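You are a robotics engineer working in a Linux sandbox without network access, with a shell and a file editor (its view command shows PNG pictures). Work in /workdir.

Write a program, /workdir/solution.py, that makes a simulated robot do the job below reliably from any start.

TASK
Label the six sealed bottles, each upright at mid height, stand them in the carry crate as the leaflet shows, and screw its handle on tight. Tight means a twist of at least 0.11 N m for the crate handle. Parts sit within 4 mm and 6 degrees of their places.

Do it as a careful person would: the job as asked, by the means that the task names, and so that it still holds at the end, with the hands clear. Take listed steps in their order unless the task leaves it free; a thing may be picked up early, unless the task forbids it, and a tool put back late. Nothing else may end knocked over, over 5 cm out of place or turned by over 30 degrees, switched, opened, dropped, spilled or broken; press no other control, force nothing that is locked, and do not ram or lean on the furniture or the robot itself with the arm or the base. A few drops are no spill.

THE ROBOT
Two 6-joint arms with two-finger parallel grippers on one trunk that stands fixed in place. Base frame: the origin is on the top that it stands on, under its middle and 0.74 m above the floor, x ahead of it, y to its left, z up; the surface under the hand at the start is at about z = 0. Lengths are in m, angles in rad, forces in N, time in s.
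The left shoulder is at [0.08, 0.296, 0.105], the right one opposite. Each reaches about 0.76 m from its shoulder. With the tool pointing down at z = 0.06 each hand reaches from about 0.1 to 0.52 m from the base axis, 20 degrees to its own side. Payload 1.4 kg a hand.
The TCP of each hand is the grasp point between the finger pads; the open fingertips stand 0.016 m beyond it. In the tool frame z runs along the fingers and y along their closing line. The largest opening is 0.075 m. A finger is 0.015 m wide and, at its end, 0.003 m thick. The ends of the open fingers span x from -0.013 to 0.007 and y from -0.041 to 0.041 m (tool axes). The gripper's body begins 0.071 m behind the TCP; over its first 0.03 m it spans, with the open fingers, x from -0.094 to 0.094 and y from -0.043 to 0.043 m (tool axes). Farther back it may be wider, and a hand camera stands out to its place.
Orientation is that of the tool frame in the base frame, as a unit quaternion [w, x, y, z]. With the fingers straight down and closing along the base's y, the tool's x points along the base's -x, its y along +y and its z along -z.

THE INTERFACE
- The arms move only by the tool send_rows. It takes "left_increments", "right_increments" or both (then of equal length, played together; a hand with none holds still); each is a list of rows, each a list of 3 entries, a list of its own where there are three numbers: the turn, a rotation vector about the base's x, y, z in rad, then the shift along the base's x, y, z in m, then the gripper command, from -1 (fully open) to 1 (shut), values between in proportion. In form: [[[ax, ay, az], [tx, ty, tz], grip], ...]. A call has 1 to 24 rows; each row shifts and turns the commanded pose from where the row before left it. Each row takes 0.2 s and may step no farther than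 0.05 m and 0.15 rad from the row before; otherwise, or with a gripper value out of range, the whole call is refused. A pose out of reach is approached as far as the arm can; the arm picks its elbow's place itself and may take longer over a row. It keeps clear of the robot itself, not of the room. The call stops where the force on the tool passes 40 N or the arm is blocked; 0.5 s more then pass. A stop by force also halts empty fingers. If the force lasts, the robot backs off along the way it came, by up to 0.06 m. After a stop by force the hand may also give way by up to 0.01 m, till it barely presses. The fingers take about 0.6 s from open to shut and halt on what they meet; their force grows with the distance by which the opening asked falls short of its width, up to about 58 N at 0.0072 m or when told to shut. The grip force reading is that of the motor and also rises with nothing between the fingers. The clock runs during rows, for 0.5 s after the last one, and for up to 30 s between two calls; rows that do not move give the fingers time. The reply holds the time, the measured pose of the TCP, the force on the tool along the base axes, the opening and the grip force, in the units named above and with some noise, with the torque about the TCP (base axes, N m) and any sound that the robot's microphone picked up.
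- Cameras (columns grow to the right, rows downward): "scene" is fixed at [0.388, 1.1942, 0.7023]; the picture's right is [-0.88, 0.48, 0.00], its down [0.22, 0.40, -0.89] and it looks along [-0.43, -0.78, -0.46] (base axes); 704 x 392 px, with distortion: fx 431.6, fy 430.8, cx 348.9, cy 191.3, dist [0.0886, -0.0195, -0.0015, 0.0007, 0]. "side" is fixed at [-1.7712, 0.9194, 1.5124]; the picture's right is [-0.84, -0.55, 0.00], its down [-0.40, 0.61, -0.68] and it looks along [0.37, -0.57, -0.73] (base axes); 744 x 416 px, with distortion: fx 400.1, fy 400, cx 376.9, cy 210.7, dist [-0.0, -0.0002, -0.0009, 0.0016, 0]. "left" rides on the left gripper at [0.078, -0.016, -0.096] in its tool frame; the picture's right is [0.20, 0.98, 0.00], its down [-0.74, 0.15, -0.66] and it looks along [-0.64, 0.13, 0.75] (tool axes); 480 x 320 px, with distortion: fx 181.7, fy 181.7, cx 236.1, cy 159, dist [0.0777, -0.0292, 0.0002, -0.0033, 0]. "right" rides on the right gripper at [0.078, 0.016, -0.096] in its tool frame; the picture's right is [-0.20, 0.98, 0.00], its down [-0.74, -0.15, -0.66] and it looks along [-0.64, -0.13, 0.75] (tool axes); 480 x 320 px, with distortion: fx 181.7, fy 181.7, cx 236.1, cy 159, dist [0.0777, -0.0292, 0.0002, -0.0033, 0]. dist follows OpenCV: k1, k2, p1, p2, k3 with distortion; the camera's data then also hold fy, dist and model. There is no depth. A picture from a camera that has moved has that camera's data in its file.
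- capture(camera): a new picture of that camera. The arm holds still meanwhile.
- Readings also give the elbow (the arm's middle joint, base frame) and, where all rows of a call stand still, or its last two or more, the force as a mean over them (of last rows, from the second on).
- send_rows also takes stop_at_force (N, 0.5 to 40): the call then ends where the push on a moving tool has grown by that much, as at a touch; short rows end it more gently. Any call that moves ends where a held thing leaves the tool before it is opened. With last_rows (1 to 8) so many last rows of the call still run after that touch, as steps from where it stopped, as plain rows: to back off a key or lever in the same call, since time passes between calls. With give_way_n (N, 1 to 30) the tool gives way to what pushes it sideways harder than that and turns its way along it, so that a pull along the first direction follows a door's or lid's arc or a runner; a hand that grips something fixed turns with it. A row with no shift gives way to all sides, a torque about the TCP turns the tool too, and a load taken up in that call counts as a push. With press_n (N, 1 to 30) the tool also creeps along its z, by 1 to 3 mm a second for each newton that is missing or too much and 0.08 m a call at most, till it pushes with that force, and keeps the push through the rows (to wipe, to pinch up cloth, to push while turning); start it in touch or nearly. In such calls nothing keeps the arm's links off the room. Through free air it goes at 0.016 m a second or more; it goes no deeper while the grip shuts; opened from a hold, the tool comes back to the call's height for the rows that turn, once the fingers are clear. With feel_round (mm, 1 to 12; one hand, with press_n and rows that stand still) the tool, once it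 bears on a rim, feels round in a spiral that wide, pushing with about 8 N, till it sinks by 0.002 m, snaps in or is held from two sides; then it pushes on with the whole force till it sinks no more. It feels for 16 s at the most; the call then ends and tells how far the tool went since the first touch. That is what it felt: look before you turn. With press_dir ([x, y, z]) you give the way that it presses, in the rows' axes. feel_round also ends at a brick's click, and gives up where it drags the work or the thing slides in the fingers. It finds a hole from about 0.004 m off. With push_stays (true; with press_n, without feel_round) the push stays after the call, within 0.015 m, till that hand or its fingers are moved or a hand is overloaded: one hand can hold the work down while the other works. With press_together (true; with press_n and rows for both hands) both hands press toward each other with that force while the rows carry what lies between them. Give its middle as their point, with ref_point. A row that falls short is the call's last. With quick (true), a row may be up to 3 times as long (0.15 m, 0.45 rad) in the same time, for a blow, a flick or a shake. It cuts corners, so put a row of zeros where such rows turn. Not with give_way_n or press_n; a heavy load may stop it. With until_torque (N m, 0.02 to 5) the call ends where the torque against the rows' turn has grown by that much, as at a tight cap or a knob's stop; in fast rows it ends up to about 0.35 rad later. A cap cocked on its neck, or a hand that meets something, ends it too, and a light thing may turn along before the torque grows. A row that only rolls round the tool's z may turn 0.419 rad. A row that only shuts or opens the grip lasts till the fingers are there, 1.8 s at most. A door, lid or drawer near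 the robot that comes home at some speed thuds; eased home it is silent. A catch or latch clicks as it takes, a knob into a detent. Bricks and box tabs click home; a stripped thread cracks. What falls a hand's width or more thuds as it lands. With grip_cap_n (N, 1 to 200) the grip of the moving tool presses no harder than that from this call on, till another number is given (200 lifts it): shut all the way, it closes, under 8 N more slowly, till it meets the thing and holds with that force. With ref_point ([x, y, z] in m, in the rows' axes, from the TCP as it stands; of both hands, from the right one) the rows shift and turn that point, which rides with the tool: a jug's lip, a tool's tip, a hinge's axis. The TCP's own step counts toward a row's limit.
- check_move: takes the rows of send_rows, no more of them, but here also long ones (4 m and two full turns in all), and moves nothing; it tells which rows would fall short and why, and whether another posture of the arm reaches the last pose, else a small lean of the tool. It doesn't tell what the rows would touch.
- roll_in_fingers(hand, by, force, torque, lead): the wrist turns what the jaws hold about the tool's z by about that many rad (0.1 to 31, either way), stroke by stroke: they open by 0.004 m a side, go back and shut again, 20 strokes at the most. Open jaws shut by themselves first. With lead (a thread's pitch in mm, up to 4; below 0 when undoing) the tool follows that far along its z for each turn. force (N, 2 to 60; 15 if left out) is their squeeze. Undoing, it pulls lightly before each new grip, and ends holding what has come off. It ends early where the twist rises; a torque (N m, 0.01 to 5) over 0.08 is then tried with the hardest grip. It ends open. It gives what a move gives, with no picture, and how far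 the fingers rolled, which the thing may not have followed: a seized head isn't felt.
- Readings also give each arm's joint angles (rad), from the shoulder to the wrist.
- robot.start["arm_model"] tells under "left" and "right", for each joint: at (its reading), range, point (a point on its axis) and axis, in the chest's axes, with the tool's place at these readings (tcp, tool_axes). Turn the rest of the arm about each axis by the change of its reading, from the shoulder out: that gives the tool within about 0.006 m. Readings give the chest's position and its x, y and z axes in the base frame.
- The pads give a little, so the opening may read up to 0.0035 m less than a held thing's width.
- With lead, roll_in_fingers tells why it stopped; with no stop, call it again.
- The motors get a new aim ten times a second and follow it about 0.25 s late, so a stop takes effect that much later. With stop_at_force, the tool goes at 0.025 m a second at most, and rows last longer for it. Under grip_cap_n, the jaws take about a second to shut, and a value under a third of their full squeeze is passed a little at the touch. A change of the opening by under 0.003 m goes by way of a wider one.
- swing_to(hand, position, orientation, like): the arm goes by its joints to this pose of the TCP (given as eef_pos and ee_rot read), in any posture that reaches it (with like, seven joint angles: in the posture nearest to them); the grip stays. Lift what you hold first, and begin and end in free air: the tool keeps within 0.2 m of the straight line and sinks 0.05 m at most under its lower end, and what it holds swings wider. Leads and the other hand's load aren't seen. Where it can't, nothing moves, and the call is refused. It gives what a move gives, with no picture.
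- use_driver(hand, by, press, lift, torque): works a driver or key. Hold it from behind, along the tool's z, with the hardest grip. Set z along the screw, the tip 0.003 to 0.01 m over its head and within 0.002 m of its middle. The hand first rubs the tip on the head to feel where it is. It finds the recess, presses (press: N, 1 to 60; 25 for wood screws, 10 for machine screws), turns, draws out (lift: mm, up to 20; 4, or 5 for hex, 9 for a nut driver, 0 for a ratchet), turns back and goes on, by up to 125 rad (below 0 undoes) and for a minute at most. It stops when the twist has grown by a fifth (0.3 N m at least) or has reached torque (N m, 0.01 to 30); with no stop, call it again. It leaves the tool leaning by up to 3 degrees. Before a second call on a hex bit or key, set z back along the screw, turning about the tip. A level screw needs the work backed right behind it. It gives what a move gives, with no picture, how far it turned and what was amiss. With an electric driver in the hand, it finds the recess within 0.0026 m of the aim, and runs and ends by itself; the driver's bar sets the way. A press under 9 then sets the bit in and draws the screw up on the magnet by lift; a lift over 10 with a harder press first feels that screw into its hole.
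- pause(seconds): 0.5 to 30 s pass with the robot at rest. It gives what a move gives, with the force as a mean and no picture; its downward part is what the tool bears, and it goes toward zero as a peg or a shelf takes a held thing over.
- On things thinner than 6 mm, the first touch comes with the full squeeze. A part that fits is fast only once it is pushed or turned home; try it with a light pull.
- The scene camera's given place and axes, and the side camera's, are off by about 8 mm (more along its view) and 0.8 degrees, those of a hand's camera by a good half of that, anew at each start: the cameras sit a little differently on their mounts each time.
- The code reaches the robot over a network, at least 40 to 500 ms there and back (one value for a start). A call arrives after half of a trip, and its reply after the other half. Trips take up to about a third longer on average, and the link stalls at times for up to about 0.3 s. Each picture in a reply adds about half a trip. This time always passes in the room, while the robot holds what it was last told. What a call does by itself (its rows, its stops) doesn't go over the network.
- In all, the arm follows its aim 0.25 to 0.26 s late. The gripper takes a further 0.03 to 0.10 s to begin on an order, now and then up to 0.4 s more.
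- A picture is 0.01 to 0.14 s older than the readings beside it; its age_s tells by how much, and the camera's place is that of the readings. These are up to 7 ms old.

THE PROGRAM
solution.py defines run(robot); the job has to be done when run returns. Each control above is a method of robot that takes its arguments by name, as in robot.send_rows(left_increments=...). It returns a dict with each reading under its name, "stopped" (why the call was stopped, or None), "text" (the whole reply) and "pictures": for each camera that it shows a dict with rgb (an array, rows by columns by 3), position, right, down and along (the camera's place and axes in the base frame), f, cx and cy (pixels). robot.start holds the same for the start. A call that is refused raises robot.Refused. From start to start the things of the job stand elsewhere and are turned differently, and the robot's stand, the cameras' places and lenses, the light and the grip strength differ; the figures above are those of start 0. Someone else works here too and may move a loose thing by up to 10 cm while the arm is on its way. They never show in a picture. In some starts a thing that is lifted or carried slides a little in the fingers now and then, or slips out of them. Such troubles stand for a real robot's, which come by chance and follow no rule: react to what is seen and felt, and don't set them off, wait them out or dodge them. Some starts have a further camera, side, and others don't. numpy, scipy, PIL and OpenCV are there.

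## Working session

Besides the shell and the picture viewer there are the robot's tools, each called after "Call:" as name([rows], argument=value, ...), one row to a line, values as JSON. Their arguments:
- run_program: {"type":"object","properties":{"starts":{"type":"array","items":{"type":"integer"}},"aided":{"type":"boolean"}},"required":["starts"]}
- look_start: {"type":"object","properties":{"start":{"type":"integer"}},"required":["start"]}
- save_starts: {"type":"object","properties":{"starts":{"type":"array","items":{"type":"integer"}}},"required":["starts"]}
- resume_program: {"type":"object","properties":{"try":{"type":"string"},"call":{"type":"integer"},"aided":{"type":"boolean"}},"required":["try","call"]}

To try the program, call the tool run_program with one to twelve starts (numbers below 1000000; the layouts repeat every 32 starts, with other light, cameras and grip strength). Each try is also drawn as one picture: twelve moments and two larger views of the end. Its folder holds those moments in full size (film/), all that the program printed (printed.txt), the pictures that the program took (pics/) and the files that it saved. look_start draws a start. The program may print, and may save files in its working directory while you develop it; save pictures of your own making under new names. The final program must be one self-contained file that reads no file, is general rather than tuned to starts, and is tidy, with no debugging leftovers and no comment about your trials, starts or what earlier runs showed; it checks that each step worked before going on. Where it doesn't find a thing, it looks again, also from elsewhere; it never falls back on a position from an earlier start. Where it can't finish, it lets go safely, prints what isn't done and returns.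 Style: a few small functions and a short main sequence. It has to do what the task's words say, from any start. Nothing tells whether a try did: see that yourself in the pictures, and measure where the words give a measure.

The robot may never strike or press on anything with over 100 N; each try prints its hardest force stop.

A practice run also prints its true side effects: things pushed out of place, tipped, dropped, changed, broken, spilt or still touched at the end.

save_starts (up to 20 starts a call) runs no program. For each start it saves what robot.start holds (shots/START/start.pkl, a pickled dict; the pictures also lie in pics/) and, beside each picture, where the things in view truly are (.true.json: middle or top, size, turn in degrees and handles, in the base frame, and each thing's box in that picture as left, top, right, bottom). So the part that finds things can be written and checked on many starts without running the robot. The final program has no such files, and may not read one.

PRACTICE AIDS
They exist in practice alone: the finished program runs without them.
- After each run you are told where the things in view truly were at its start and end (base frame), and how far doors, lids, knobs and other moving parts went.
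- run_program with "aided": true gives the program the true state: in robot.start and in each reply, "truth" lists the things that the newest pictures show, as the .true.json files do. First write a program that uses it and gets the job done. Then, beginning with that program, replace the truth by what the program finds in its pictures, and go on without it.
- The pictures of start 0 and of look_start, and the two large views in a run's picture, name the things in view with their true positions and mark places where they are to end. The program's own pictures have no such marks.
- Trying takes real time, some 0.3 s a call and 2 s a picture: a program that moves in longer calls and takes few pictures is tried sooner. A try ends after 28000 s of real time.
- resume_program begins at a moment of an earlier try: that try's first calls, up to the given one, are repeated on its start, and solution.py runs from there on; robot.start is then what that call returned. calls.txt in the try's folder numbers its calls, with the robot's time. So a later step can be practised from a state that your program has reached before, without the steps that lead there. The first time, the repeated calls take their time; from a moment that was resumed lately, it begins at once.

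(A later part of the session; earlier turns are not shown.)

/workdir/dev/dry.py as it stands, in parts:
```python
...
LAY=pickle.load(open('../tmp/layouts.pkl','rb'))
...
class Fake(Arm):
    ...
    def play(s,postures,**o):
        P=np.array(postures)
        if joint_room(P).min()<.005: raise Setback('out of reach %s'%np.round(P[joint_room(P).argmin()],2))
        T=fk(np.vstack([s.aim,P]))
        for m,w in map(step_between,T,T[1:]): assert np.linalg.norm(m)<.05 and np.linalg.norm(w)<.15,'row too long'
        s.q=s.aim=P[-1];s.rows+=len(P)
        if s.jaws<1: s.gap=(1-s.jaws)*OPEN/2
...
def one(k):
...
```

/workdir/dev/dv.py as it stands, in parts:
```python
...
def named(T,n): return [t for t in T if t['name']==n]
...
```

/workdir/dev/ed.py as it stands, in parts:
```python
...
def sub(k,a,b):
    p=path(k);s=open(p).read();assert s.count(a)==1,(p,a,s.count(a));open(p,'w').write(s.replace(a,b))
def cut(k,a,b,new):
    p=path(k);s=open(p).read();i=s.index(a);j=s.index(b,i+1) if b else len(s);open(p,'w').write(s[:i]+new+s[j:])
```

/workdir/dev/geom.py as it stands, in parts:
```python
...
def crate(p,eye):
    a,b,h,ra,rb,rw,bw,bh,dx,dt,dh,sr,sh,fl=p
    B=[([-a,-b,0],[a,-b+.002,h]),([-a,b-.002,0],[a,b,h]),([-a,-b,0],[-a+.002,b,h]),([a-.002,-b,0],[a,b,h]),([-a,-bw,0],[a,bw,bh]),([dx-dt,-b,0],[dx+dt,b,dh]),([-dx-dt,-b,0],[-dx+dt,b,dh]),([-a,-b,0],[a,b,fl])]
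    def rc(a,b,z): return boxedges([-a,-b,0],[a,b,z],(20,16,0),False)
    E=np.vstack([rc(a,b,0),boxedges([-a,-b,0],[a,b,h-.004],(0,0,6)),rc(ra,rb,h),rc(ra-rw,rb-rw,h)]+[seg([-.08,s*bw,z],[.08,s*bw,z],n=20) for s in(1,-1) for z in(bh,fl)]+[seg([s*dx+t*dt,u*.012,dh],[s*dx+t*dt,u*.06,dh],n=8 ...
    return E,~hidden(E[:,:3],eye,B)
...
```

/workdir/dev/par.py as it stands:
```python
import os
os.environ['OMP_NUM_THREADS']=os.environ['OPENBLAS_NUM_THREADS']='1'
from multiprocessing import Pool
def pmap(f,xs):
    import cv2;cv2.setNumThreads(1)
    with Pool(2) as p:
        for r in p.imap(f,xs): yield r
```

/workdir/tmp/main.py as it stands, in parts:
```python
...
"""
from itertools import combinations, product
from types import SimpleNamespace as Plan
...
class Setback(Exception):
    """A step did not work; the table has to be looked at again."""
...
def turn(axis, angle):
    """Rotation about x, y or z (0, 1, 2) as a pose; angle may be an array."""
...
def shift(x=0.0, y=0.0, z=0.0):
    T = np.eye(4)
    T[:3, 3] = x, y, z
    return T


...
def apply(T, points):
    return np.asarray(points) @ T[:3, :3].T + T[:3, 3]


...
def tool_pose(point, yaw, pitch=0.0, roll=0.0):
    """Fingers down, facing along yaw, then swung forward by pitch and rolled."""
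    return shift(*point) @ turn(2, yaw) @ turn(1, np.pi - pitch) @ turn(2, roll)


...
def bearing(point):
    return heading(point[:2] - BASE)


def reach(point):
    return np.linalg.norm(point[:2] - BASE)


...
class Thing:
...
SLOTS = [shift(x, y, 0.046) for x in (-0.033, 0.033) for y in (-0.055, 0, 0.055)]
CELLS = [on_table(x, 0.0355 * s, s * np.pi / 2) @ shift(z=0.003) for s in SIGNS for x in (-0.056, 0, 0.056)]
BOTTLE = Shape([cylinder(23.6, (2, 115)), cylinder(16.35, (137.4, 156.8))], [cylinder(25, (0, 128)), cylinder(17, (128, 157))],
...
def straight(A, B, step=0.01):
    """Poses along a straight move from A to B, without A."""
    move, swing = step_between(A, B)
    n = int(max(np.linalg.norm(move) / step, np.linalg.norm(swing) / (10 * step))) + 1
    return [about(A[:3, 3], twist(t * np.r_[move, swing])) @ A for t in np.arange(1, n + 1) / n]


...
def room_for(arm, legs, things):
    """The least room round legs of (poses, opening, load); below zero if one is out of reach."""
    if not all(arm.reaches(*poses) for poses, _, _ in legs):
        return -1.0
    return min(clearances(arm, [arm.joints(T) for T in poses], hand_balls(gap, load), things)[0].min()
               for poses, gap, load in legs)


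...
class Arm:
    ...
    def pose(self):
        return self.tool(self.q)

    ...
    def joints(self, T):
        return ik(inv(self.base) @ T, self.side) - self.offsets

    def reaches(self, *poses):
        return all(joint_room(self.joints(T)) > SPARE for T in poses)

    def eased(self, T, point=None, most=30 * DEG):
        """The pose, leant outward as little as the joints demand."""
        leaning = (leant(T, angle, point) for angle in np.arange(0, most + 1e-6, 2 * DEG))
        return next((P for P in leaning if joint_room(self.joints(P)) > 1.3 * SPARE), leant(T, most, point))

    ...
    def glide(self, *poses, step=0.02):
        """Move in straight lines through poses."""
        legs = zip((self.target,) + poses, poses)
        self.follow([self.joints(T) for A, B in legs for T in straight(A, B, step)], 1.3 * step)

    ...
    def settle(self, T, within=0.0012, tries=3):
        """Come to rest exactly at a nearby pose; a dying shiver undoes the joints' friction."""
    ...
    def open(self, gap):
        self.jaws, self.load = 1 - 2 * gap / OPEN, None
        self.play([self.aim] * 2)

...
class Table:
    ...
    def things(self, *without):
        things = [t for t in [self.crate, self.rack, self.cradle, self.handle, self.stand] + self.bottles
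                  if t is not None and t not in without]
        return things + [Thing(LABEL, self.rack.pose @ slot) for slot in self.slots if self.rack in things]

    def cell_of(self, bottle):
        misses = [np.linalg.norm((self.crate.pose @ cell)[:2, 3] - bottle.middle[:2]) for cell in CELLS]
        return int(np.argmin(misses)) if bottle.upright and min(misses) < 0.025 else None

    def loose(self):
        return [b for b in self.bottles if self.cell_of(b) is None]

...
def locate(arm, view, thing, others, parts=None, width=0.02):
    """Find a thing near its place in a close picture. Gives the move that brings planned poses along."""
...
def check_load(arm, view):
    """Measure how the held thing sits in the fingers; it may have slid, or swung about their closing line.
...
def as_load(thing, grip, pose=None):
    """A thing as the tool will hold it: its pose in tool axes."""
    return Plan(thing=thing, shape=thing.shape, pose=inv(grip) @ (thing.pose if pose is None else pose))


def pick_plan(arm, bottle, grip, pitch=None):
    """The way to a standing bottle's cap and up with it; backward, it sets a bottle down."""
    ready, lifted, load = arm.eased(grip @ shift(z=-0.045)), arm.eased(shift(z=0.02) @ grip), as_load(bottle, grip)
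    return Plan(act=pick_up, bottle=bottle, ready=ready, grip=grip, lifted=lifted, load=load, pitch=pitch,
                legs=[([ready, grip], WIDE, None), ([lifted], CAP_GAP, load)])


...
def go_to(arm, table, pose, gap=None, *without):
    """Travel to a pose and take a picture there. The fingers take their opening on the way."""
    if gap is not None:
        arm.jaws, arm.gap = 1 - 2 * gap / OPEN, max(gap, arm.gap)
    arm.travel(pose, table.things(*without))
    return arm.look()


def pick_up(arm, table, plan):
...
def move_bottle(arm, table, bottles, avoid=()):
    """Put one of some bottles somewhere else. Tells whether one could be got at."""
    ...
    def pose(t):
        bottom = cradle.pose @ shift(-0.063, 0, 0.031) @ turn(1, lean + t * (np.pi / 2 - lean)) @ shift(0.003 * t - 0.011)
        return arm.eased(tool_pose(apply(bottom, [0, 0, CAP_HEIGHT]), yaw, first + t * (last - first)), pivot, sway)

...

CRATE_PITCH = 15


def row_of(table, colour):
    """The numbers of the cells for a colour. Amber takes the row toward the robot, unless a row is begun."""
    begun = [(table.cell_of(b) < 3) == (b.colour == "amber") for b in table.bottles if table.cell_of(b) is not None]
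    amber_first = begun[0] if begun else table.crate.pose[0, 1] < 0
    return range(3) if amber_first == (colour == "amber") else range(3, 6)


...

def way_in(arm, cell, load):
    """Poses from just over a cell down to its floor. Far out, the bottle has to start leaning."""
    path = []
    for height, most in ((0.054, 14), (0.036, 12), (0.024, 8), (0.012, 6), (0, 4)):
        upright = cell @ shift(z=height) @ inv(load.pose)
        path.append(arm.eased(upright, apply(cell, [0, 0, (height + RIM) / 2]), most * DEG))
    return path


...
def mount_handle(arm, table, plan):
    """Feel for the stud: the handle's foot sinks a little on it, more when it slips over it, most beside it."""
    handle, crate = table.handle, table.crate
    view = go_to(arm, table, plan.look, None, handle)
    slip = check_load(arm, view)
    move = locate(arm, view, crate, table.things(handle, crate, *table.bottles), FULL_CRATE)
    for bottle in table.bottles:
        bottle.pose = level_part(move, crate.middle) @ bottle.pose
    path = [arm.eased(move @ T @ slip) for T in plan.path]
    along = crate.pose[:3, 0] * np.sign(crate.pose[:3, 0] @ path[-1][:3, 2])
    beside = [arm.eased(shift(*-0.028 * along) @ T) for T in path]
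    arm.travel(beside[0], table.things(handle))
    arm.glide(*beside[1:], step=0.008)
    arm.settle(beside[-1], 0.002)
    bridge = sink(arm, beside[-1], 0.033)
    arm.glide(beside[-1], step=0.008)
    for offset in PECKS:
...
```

```bash
cd /workdir; cat dev/dry.py dev/ins.py dev/fa.py
```

```text
from par import *
from dv import *
import sys,traceback
LAY=pickle.load(open('../tmp/layouts.pkl','rb'))
def mktable(k):
    s,T=LAY[k];t=Table();t.crate=Thing(CRATE,tpose(named(T,'carry crate')[0]))
    c=named(T,'bottle cradle');t.cradle=Thing(CRADLE,tpose(c[0]))
    lb=named(T,'sticky label');t.rack=Thing(RACK,tpose(dict(centre=np.mean([l['centre'] for l in lb],0),yaw=lb[0]['yaw'])))
    t.handle=Thing(HANDLE,tpose(named(T,'crate handle')[0])@shift(z=.01));t.stand=Thing(STAND,on_table(*t.handle.place[:2]))
    rng=np.random.default_rng(k);cols=list(rng.permutation(['amber']*3+['green']*3))
    for b,c in zip(named(T,'sealed bottle'),cols):
        if b['centre'][2]>.05: P=on_table(*b['centre'][:2])
        else: P=shift(*b['centre'])@turn(2,(b['yaw']+CAPDIR.get((k,round(b['centre'][0],2)),90))*DEG)@turn(1,np.pi/2)@shift(z=-.0785)
        t.bottles.append(Thing(BOTTLE,P,c))
    lf=[t.crate.place[0]+.21,t.crate.place[1]];ymax=max(b.middle[1] for b in t.bottles)+.04
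    X,Y=GRID[...,0],GRID[...,1];bare=(X>-.04)&(X<.56)&(Y<max(ymax,.45))&(Y>t.rack.place[1]-.06)&~((X>lf[0]-.097)&(abs(Y-lf[1])<.21))
    t.bare=cv2.distanceTransform(bare.astype(np.uint8),cv2.DIST_L2,5)*CELL
    return t
CAPDIR={(31,.23):-90,(19,.25):-90}
class Fake(Arm):
    def __init__(s,table):
        s.side=1;s.offsets=np.zeros(6);s.base=np.eye(4);s.mount=MOUNT;s.load=None;s.q=s.aim=ik(tool_pose(polar(0,.28,.34),0,42*DEG));s.gap=.075;s.jaws=-1;s.rows=0;s.table=table;s.moment=s.force=0;s.looks=0
    def play(s,postures,**o):
        P=np.array(postures)
        if joint_room(P).min()<.005: raise Setback('out of reach %s'%np.round(P[joint_room(P).argmin()],2))
        T=fk(np.vstack([s.aim,P]))
        for m,w in map(step_between,T,T[1:]): assert np.linalg.norm(m)<.05 and np.linalg.norm(w)<.15,'row too long'
        s.q=s.aim=P[-1];s.rows+=len(P)
        if s.jaws<1: s.gap=(1-s.jaws)*OPEN/2
    def take(s,load,width,force): s.jaws=1.;s.gap=width;s.load=load
    def look(s): s.looks+=1
M.locate=lambda *a,**k:np.eye(4)
M.check_load=lambda *a:np.eye(4)
def fsink(arm,hover,depth):
    arm.play([arm.joints(shift(z=-t*depth)@hover) for t in (.3,.6,1)]);return {.033:.025,.017:.0155,.013:-.001}[depth]
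M.sink=fsink
tb0=M.turn_bar
def ftb(arm,entry,angle):
    r=tb0(arm,entry,angle);arm.turned=getattr(arm,'turned',0)+angle-20*DEG;return r[0],arm.turned>6*np.pi
M.turn_bar=ftb
def fl(views,bottle,others,move=None):
    if not bottle.upright: bottle.pose=bottle.pose@turn(2,np.arctan2(bottle.pose[2,1],bottle.pose[2,0]))
    bottle.spin_known=True;return .075
M.find_label=fl
M.print=lambda *a:None
def one(k):
    t0=time.time();log=[]
    try:
        t=mktable(k);arm=Fake(t)
        for nm,c in(('pick_up','p'),('raise_up','r'),('lay_in_cradle','L'),('stick_label','S'),('stand_down','d'),('put_in_crate','C'),('carry_to_cradle','K'),('mount_handle','H'),('tighten','t')):
            f=ORIG.setdefault(nm,getattr(M,nm))
            setattr(M,nm,(lambda f,c:lambda *a,**kw:(log.append(c),f(*a,**kw))[1])(f,c))
        n=0
        if os.environ.get('H'):
            t.slots=[]
            for b,c in zip(t.bottles,CELLS): b.pose=t.crate.pose@c;b.labelled=True
        if OFF: arm.offsets=np.random.default_rng(k+100*OFF).uniform(-1,1,6)*[.5,.5,2.5,2.5,3,4]*DEG;arm.base=base_error(arm.offsets)
        while M.labelling_step(arm,t) or (not os.environ.get('P1') and (M.crating_step(arm,t) or hasattr(M,'handle_step') and M.handle_step(arm,t))):
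            n+=1
            if n>55: raise Setback('loop')
        r='ok'
    except Exception as e:
        tb=traceback.extract_tb(e.__traceback__);r=repr(e)+' @'+'>'.join(f.name for f in tb[1:] if f.name!='<lambda>')
        if not isinstance(e,Setback): r+=':%d'%tb[-1].lineno
    return '%2d %s %s %.0fs'%(k,''.join(log).replace('pLSrd','*').replace('pC','C').replace('pd'*5,'#'),r,time.time()-t0)
ORIG={};OFF=int(os.environ.get('OFF',0))
if __name__=='__main__':
    for l in pmap(one,[int(a) for a in sys.argv[1:]] or sorted(LAY)): print(l,flush=True)
"""ins.py run start [call]: true place of the held bottle against its cell, per call of put_in_crate"""
from dv import *
import sys,re
def seg(run,s,name):
    d=rundir(run,s);m=[(int(a),b) for a,b in re.findall(r'^\[(\d+) t\d+\] (\w+)',open(d+'/log.txt').read(),re.M)]
    return [(a,m[i+1][0] if i+1<len(m) else 10**6) for i,(a,b) in enumerate(m) if b==name]
if __name__=='__main__':
  run=int(sys.argv[1])
  for s in sys.argv[2].split(','):
    L=rlog(run,s);crate=None
    for a,b in seg(run,s,'put_in_crate'):
        if len(sys.argv)>3 and a!=int(sys.argv[3]): continue
        out=[];end=None
        for k in range(a+1,min(b+1,len(L))):
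            n,kw,r=L[k];T=r.get('truth') or []
            crate=(named(T,'carry crate') or [crate])[0]
            if n!='send_rows' or crate is None or r['left_finger_gap']>.036: continue
            p=np.array(r['left_eef_pos']);B=min(named(T,'sealed bottle'),key=lambda t:np.linalg.norm(t['centre']-p+[0,0,.07]))
            out.append((k,len(kw['left_increments']),np.array(B['centre']),B['tilt'],p,r['left_ft_force'],tpose(crate)))
        if not out: continue
        cell=min(((out[-1][-1]@c)[:3,3] for c in CELLS),key=lambda c:np.linalg.norm(c-out[len(out)*2//3][2]))
        R=turn(2,-bearing(cell))[:3,:3]
        if len(sys.argv)>3:
            for k,nr,c,t,p,F,_ in out: print(k,nr,'mid',(1000*R@(c-cell-[0,0,.0785])).round(),'tilt',t,'tcp',(1000*R@(p-cell-[0,0,.149])).round(),'F',(R@F).round())
        else:
            hov=[o for o,nx in zip(out,out[1:]) if o[1]>=12 and nx[1]==9]
            print(s,a,'r %.2f'%reach(cell),'IN ' if out[-1][2][2]<.09 else 'out',' '.join('%d,%d,%d/t%d'%(*(1000*R@(o[2]-cell-[0,0,.0785])).round(),o[3]) for o in hov))
from par import *
from dv import *
import sys
def one(s):
    t0=time.time();V,T,off,mount=sviews(s);t=Table();t1=time.time()
    try: find_all(V,t)
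    except Setback as e: return s,str(e),0,0
    E=[min((x.middle[:2]-u['centre'][:2] for u in named(T,n)),key=np.linalg.norm,default=np.zeros(2)) for x,n in [(t.crate,'carry crate'),(t.cradle,'bottle cradle'),(t.handle,'crate handle')]+[(b,'sealed bottle') for b in t.bottles]]
    lb=named(T,'sticky label');E.append(t.rack.place[:2]-np.mean([l['centre'][:2] for l in lb],0))
    return s,(1000*np.linalg.norm(E,axis=1)).round(),round(t1-t0),round(time.time()-t1)
for r in pmap(one,[int(a) for a in sys.argv[1:]] or list(SV)): print(*r,flush=True)
```

```bash
cd /workdir/dev; cat show.py dv.py ld.py ed.py par.py rec.py crops.py; ls ../runs | tail -22
```

```text
"""show.py run start call... : overlay of fitted edges (magenta=prior, green=fit)"""
import harness,sys,build
build.load=lambda:harness.M
from dv import *
def fits(run,s=None):
    d=rundir(run,s);L=pickle.load(open(d+'/rec.pkl','rb'));st,notes,base=pickle.load(open(d+'/states.pkl','rb'))
    C={c['k']+base:c for c in captures(L)}
    return C,[(n,harness.loads(b)) for n,k,b in notes if k=='fit'],st
def mkview(c,tool,pose):
    v=View(c['pic'],c['gap']);v.place(tool,inv(tool)@pose);return v
if __name__=='__main__':
    run=int(sys.argv[1]);C,F,st=fits(run,None if sys.argv[2]=='-' else sys.argv[2]);ims=[]
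    sc=float(os.environ.get('SC',1.6))
    for call in map(int,sys.argv[3:]):
        f=[x for n,x in F if n==call]
        if f:
            shape,pose,move,parts,others,tool,cam=f[0];v=mkview(C[call],tool,cam);O=[harness.Thing(s,p) for s,p in others];parts=parts or [(shape,np.eye(4))]
            im=overlay(v,[carried(P,model_edges(v,parts,P,O)) for P in (pose,move@pose)][0 if os.environ.get('PR') else 1:],sc,cols=((255,0,255),(0,255,0))[0 if os.environ.get('PR') else 1:])
        else:
            im=C[call]['pic']['rgb'];im=cv2.resize(im,(int(480*sc),int(320*sc)))[::-1,::-1]
        ims.append(txt(im,call))
    sheet(ims,2 if len(ims)>1 else 1,'/workdir/tmp/a.png')
import build;M=build.load()
from main import *
import pickle,glob,os,time
from common import sheet,txt
np.set_printoptions(precision=2,suppress=True,linewidth=170)
def rundir(run,s=None): return sorted(glob.glob(f'/workdir/runs/{run:03d}_start{"*" if s is None else s}'))[0]
def rlog(run,s=None): return pickle.load(open(rundir(run,s)+'/rec.pkl','rb'))
def captures(L):
    out=[];last=L[0][2]
    for k,(n,kw,r) in enumerate(L):
        if n=='capture': out.append(dict(k=k,pic=r['pictures'][kw['camera']],gap=last['left_finger_gap'],truth=r.get('truth') or [],r=last))
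        else: last=r
    return out
def alltruth(C): return list({(t['name'],tuple(np.round(t['centre'],2))):t for c in C for t in c['truth']}.values())
SV={int(d.split('start')[1]):d for d in sorted(glob.glob('/workdir/runs/031_*')+glob.glob('/workdir/runs/036_*'))}
def sviews(s,fresh=False):
    C=captures(pickle.load(open(SV[s]+'/rec.pkl','rb')))[:len(OUTLOOKS)];V=[View(c['pic'],c['gap']) for c in C];f=f'/workdir/tmp/cal3_{s}.pkl'
    if fresh or not os.path.exists(f):
        off,mount=calibrate(V);pickle.dump((off,mount,[v.tool for v in V]),open(f,'wb'))
    off,mount,own=pickle.load(open(f,'rb'))
    for v,o in zip(V,own): v.place(o,mount)
    return V,alltruth(C),off,mount
def tpose(t,dy=0): return on_table(*t['centre'][:2],(t['yaw']+dy)*DEG)
def named(T,n): return [t for t in T if t['name']==n]
def overlay(v,pts=(),sc=2,crop=None,mask=False,cols=((255,0,255),(0,255,0),(255,255,0),(0,255,255))):
    im=v.rgb.copy()
    if mask: im[v.clear<.5]//=2
    im=cv2.resize(im,None,fx=sc,fy=sc,interpolation=cv2.INTER_CUBIC)
    for k,P in enumerate(pts):
        if len(P)==0: continue
        for u in (v.project(P[:,:3]) if P.shape[1]>2 else P): cv2.circle(im,tuple((((u+.5)*sc-.5)*8).round().astype(int).tolist()),7,cols[k%len(cols)],-1,16,3)
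    im=im[::-1,::-1]
    if crop: im=im[int(crop[1]*sc):int(crop[3]*sc),int(crop[0]*sc):int(crop[2]*sc)]
    return np.ascontiguousarray(im)
def vis_edges(v,shape,T,others=()):
    E=carried(T,shape.edges(apply(inv(T),v.eye)));return E[v.shows(E[:,:3],others)]
"""ld.py run start call... : overlay of check_load, zoomed"""
from show import *
from harness import loads
def pre(run,s,call):
    C,F,st=fits(run,s);f=[x for n,x in F if n==call][0];v=mkview(C[call],f[5],f[6]);return v,f,C[call]
if __name__=='__main__':
    ims=[]
    for a in sys.argv[2:]:
        s,call=a.split(':');v,f,c=pre(int(sys.argv[1]),s,int(call))
        shape,pose=f[4][-1];T=inv(v.tool)@pose
        E=carried(pose,model_edges(v,[(shape,np.eye(4))],pose,[]))
        ims+=[overlay(v,[],4,crop=(195,125,290,320)),txt(overlay(v,[E],4,crop=(195,125,290,320)),call)]
    sheet(ims,4,'/workdir/tmp/a.png')
import glob
def path(k): return glob.glob(f'/workdir/src/{k}_*.py')[0]
def sub(k,a,b):
    p=path(k);s=open(p).read();assert s.count(a)==1,(p,a,s.count(a));open(p,'w').write(s.replace(a,b))
def cut(k,a,b,new):
    p=path(k);s=open(p).read();i=s.index(a);j=s.index(b,i+1) if b else len(s);open(p,'w').write(s[:i]+new+s[j:])
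import os
os.environ['OMP_NUM_THREADS']=os.environ['OPENBLAS_NUM_THREADS']='1'
from multiprocessing import Pool
def pmap(f,xs):
    import cv2;cv2.setNumThreads(1)
    with Pool(2) as p:
        for r in p.imap(f,xs): yield r
"""dev wrapper: records every call so that a run can be replayed offline"""
import pickle,time
class Rec:
    def __init__(s,robot): s.robot=robot;s.start=robot.start;s.Refused=robot.Refused;s.log=[('start',{},dict(robot.start))];s.truth=robot.start.get('truth');s.last=robot.start
    def __getattr__(s,name):
        def call(**kw):
            r=getattr(s.robot,name)(**kw);s.log.append((name,kw,r))
            if r.get('truth') is not None and name=='capture': s.truth=r['truth']
            if name!='capture': s.last=r
            return r
        return call
    def save(s): pickle.dump(s.log,open('rec.pkl','wb'))
from dv import *
import sys
s=int(sys.argv[1]);V,T,off,mount=sviews(s);p=np.array(eval(sys.argv[2]));ims=[]
B=Thing(BOTTLE,on_table(*p[:2]))
for k,v in enumerate(V):
    if not v.shows(p[None]).all(): continue
    u=v.project(p[None])[0];im=overlay(v,[vis_edges(v,BOTTLE,B.pose)[::3]],1);u=[479,319]-u
    im=cv2.getRectSubPix(im,(150,190),tuple(u.tolist()));sc=bottle_evidence([v],[v.clear],sys.argv[3],B.pose[None])[0]
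    ims.append(txt(cv2.resize(im,None,fx=1.5,fy=1.5),'%d %.2f'%(k,sc)))
sheet(ims,6,'/workdir/tmp/a.png')
031_start0
031_start34
031_start36
031_start37
031_start40
031_start42
031_start46
031_start51
031_start55
031_start62
031_start63
031_start72
032_start34
033_start34
034_start34
035_start34
036_start100002
036_start100003
036_start100007
036_start200004
036_start200005
036_start200006
```

View /workdir/tmp/a.png

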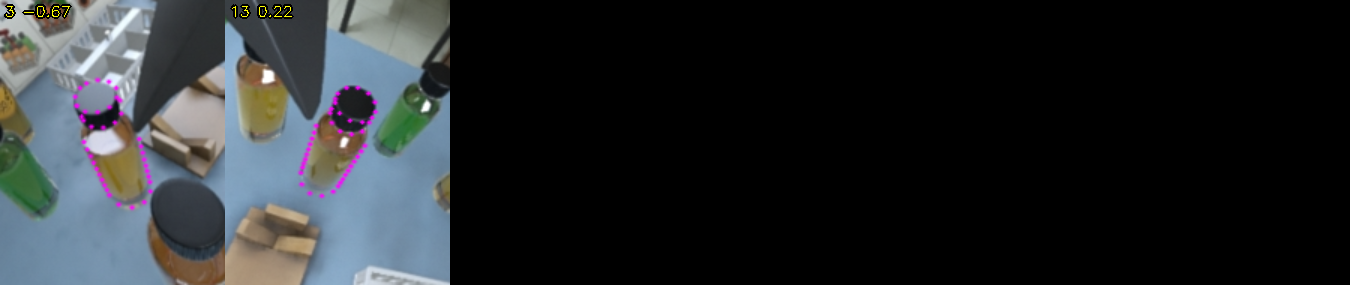

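```bash
cd /workdir/dev; cat > /tmp/e1.py <<'EOF'
from ed import *
cut('i','CRATE_PITCH = 15','def row_of','''CRATE_PITCH = 15
# A bottle's way into a cell: its bottom's shift toward the side it leans to and its height (mm), its lean (degrees).
ENTRY = [(-5, 74, 15), (-5, 54, 15), (-5, 45, 15), (-5, 39, 15), (4, 35, 15), (3, 27, 8), (1, 17, 4), (0, 8, 2), (0, 0, 0)]
RETRIES = np.array([[0, 0], [0, 4], [0, -4], [-7, 0], [7, 0], [-5, 6], [-5, -6], [5, 6], [5, -6]]) * MM


''')
cut('i','def way_in',None,'''def way_in(arm, cell, side, load):
    """The tool's poses for the ENTRY into a cell; the low edge of the leaning bottom finds the opening."""
    frame = shift(*cell[:3, 3]) @ turn(2, side)
    upright = inv(frame) @ cell @ inv(load.pose)
    return [arm.eased(frame @ shift(s * MM, 0, z * MM) @ turn(1, lean * DEG) @ upright,
                      apply(frame, [0, 0, max(z * MM, 0.03)]), 4 * DEG) for s, z, lean in ENTRY]


def entry_plan(arm, cell, pitch, aside, side):
    """Bring a bottle to a cell from a side; its grip has a pitch and is turned aside from facing the cell."""
    cap = apply(cell, [0, 0, CAP_HEIGHT])
    load = as_load(Thing(BOTTLE, cell), tool_pose(cap, bearing(cap) + aside, pitch))
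    path = way_in(arm, cell, side, load)
    look, clear = arm.eased(shift(0.06 * np.cos(side), 0.06 * np.sin(side)) @ path[0]), arm.eased(path[-1] @ shift(z=-0.045))
    return Plan(cell=cell, side=side, look=look, load=load,
                legs=[([look], CAP_GAP, load), (path[::2], CAP_GAP, None), ([path[-1], clear], 0.042, None)])


def open_sides(table, cell):
    """The directions in which no crated bottle stands beside a cell, those toward the arm first."""
    gaps = np.array([b.place - cell[:3, 3] for b in table.bottles if b not in table.loose()] + [[1, 1, 0]])[:, :2]
    for side in bearing(cell[:3, 3]) + np.pi + ASIDE * 1.25:
        lane = np.outer(np.arange(0, 0.1, 0.01), [np.cos(side), np.sin(side)])
        if np.linalg.norm(gaps[:, None] - lane, axis=2).min() > 0.054:
            yield side


def crate_plans(arm, table, bottles, number):
    """Ways to take one of some standing bottles to a cell with its label outward."""
    cell, fixed = table.crate.pose @ CELLS[number], table.things(table.crate, *table.loose())
    for pitch, aside in product((CRATE_PITCH, 19, 24), ASIDE[:7] * 0.75):
        entries = (entry_plan(arm, cell, pitch * DEG, aside, side) for side in open_sides(table, cell))
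        for entry in islice((e for e in entries if room_for(arm, e.legs, fixed) > 0.005), 2):
            for bottle in bottles:
                pick = pick_plan(arm, bottle, bottle.pose @ inv(entry.load.pose))
                if arm.reaches(pick.ready, pick.grip, pick.lifted):
                    yield Plan(pick=pick, entry=entry, number=number, legs=pick.legs + entry.legs)


def lower_in(arm, path):
    """Go down a way in with a light shiver. If the bottle sticks, go back up and tell so."""
    for k in range(1, len(path)):
        poses = straight(path[k - 1], path[k], 0.002)
        arm.play([arm.joints(T) + 0.3 * SHIVER * (-1) ** n for n, T in enumerate(poses)] + [arm.joints(path[k])])
        if arm.pose[2, 3] - path[k][2, 3] > 0.0055:
            arm.glide(*path[k - 1::-1], step=0.006)
            return False
    return True


def put_in_crate(arm, table, plan):
    bottle, entry = plan.pick.bottle, plan.entry
    others = table.things(bottle, table.crate)
    for attempt, offset in enumerate(RETRIES):
        if attempt % 3 == 0:
            if attempt:
                arm.glide(entry.look, step=0.01)
            view = arm.look() if attempt else go_to(arm, table, entry.look, None, bottle)
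            check_load(arm, view)
            cell = table.crate.pose @ CELLS[plan.number]
            cell = locate_crate(arm, view, table, others) @ cell
        path = way_in(arm, shift(*apply(turn(2, entry.side), [*offset, 0])) @ cell, entry.side, arm.load)
        arm.glide(path[0], step=0.01)
        arm.settle(path[1], 0.001)
        if lower_in(arm, path[1:]):
            break
    else:
        arm.glide(path[0], entry.look, step=0.01)
        raise Setback("the bottle does not go into its cell")
    arm.glide(shift(z=-0.003) @ path[-1], step=0.004)
    bottle.pose = table.crate.pose @ CELLS[plan.number]
    arm.open(0.042)
    arm.glide(arm.eased(path[-1] @ shift(z=-0.045)), step=0.01)


def locate_crate(arm, view, table, others, parts=None):
    """Locate the crate; the bottles in it go along."""
    crated = {b: CELLS[table.cell_of(b)] for b in table.bottles if b not in table.loose()}
    move = locate(arm, view, table.crate, others, parts)
    for bottle, cell in crated.items():
        bottle.pose = table.crate.pose @ cell
    return move


def crating_step(arm, table):
    """Do the next piece of filling the crate, far cells first. Tells whether there was one."""
    taken = [table.cell_of(b) for b in table.bottles]
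    empty = [n for n in range(6) if n not in taken]
    if not empty:
        return False
    number = max(empty, key=lambda n: reach((table.crate.pose @ CELLS[n])[:3, 3]))
    bottles = [b for b in table.loose() if number in row_of(table, b.colour)]
    bottles.sort(key=lambda b: np.linalg.norm(b.middle - table.crate.place))
    blocked = []
    for plan in crate_plans(arm, table, [b for b in bottles if b.upright and b.spin_known], number):
        if room_for(arm, plan.pick.legs, table.things(*table.loose())) > 0.002:
            plan.in_way = [b for b in table.loose() if b is not plan.pick.bottle and room_for(arm, plan.legs, [b]) < 0.007]
            if not plan.in_way:
                pick_up(arm, table, plan.pick)
                put_in_crate(arm, table, plan)
                return True
            blocked.append(plan)
    plan = min(blocked, key=lambda p: len(p.in_way), default=Plan(in_way=[], legs=[]))
    if not move_bottle(arm, table, plan.in_way + bottles, plan.legs):
        raise Setback("no bottle can be got at")
    return True
''')
sub('a','from itertools import combinations, product','from itertools import combinations, islice, product')
sub('b','0.0355 * s','0.035 * s')
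cut('j','    move = locate(arm, view, crate, table.things(handle, crate, *table.bottles), FULL_CRATE)','    path = [arm.eased(move','''    move = locate_crate(arm, view, table, table.things(handle, crate, *table.bottles), FULL_CRATE)
''')
EOF
PYTHONPATH=. python /tmp/e1.py; cat > /tmp/q.py <<'EOF'
from dry import *
print(max(reach(np.array(b['centre'])) for s,T in LAY.values() for b in named(T,'sealed bottle')))
print(sorted(round(reach(np.array(b['centre'])),2) for s,T in LAY.values() for b in named(T,'sealed bottle'))[-12:])
print([round(reach(np.array(b['centre'])),2) for s,T in LAY.values() for b in named(T,'sealed bottle') if b['centre'][2]<.05])
EOF
PYTHONPATH=$PYTHONPATH:. python /tmp/q.py; time python dry.py
```

```text
0.6208711621584627
[np.float64(0.52), np.float64(0.53), np.float64(0.53), np.float64(0.54), np.float64(0.55), np.float64(0.56), np.float64(0.56), np.float64(0.57), np.float64(0.57), np.float64(0.59), np.float64(0.61), np.float64(0.62)]
[np.float64(0.2), np.float64(0.24), np.float64(0.18), np.float64(0.33), np.float64(0.24)]
 0 ******CCCCCCHttttttt ok 46s
 2 ******CCCCCCHttttttt ok 36s
 3 *****pd*CCCCCCHttttttt ok 41s
 4 ******CCCCCCHttttttt ok 42s
 5 ******CCCCCCHttttttt ok 42s
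 6 ******CCCCCCHttttttt ok 41s
 7 ******CCCCCCHttttttt ok 53s
 8 KSrd*****CCCCCCHttttttt ok 72s
 9 ******CCCCCCHttttttt ok 52s
10 ******CCCCCCHttttttt ok 46s
11 ******CCCCCCHttttttt ok 39s
12 ******CCCCCCHttttttt ok 45s
13 ******CCCCCCHttttttt ok 39s
14 ******CCCCCCHttttttt ok 41s
15 *****pL Setback('a place is out of reach') @labelling_step>plan_with_room 30s
16 ******CCCCCCHttttttt ok 39s
17 ******CCCCCCHttttttt ok 39s
18 ******CCCCCCHttttttt ok 55s
19 pdpdKSrd*****CCCCCCHttttttt ok 62s
20 ******CCCCCCHttttttt ok 43s
21 ******CCCCCCHttttttt ok 42s
22 ******CCCCCCHttttttt ok 39s
23 ******CCCCCCHttttttt ok 49s
24 *****pd*CCCCCCHttttttt ok 53s
25 ******CCCCCCHttttttt ok 45s
Still running in the background as job /tmp/bash_jobs.1000/9188d2631e86 (pid 7925).
```

```bash
sleep 100; cat /tmp/bash_jobs.1000/9188d2631e86/stdout | tail -8; cd /workdir/dev; cat > /tmp/q.py <<'EOF'
from dry import *
import cProfile,pstats
pr=cProfile.Profile();pr.enable();print(one(5));pr.disable()
pstats.Stats(pr).sort_stats('cumtime').print_stats(38)
EOF
PYTHONPATH=$PYTHONPATH:. python /tmp/q.py | cut -c1-130 | grep -v "^$"
```

```text
23 ******CCCCCCHttttttt ok 49s
24 *****pd*CCCCCCHttttttt ok 53s
25 ******CCCCCCHttttttt ok 45s
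26 ******CCCCCCHttttttt ok 40s
27 ******CCCCCCHttttttt ok 40s
28 ******CCCCCCHttttttt ok 40s
29 ******CCCCCCHttttttt ok 47s
30 rd******CCCCCCHttttttt ok 40s
 5 ******CCCCCCHttttttt ok 55s
         16169138 function calls (16150860 primitive calls) in 55.286 seconds
   Ordered by: cumulative time
   List reduced from 305 to 38 due to restriction <38>
   ncalls  tottime  percall  cumtime  percall filename:lineno(function)
        1    0.012    0.012   55.287   55.287 /workdir/dev/dry.py:46(one)
       33    0.001    0.000   51.820    1.570 /workdir/tmp/main.py:1519(labelling_step)
       18    0.022    0.001   40.984    2.277 /workdir/tmp/main.py:1486(laying_grips)
     3776    0.026    0.000   25.103    0.007 /workdir/tmp/main.py:796(room_for)
     3528    0.025    0.000   19.363    0.005 /workdir/tmp/main.py:1411(<genexpr>)
     3456    0.202    0.000   19.338    0.006 /workdir/tmp/main.py:1395(lay_plan)
   119089    0.821    0.000   19.185    0.000 /workdir/tmp/main.py:900(joints)
    30244    0.228    0.000   17.896    0.001 /workdir/tmp/main.py:906(eased)
    13030    0.030    0.000   17.881    0.001 {built-in method builtins.min}
    13492    0.133    0.000   17.852    0.001 /workdir/tmp/main.py:800(<genexpr>)
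30455/30425    0.033    0.000   16.703    0.001 {built-in method builtins.next}
    10620    1.774    0.000   15.120    0.001 /workdir/tmp/main.py:765(clearances)
    59660    0.174    0.000   14.857    0.000 /workdir/tmp/main.py:909(<genexpr>)
    24192    0.504    0.000   14.341    0.001 /workdir/tmp/main.py:1400(pose)
   119090    7.506    0.000   14.019    0.000 /workdir/tmp/main.py:115(ik)
   672381    6.876    0.000    8.742    0.000 /workdir/tmp/main.py:23(turn)
    27988    0.217    0.000    8.714    0.000 /workdir/tmp/main.py:264(distance)
14485/3782    0.044    0.000    7.204    0.002 {built-in method builtins.all}
    14479    0.039    0.000    7.190    0.000 /workdir/tmp/main.py:798(<genexpr>)
    10709    0.025    0.000    7.154    0.001 /workdir/tmp/main.py:903(reaches)
    45035    0.076    0.000    7.096    0.000 /workdir/tmp/main.py:904(<genexpr>)
    78925    0.927    0.000    6.630    0.000 /workdir/tmp/main.py:790(leant)
    45666    2.414    0.000    5.981    0.000 /workdir/tmp/main.py:216(distance)
   147378    0.323    0.000    5.508    0.000 /workdir/tmp/main.py:46(inv)
       58    0.001    0.000    4.562    0.079 /workdir/tmp/main.py:954(travel)
    83473    0.607    0.000    4.382    0.000 /workdir/tmp/main.py:131(joint_room)
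   372452    4.303    0.000    4.303    0.000 {method 'reduce' of 'numpy.ufunc' objects}
    78887    0.074    0.000    4.043    0.000 /workdir/tmp/main.py:908(<genexpr>)
       58    0.006    0.000    3.988    0.069 /workdir/tmp/main.py:837(route)
      149    0.002    0.000    3.730    0.025 /workdir/tmp/main.py:804(choose)
      354    0.019    0.000    3.674    0.010 /workdir/tmp/main.py:844(is_free)
       51    0.001    0.000    3.492    0.068 /workdir/tmp/main.py:1199(go_to)
    12593    0.868    0.000    3.206    0.000 /workdir/tmp/main.py:101(link_frames)
    11235    0.223    0.000    3.087    0.000 /workdir/tmp/main.py:886(frames)
        6    0.000    0.000    3.085    0.514 /workdir/tmp/main.py:1502(cradle_next)
   318184    0.776    0.000    2.570    0.000 /workdir/tmp/main.py:33(shift)
```

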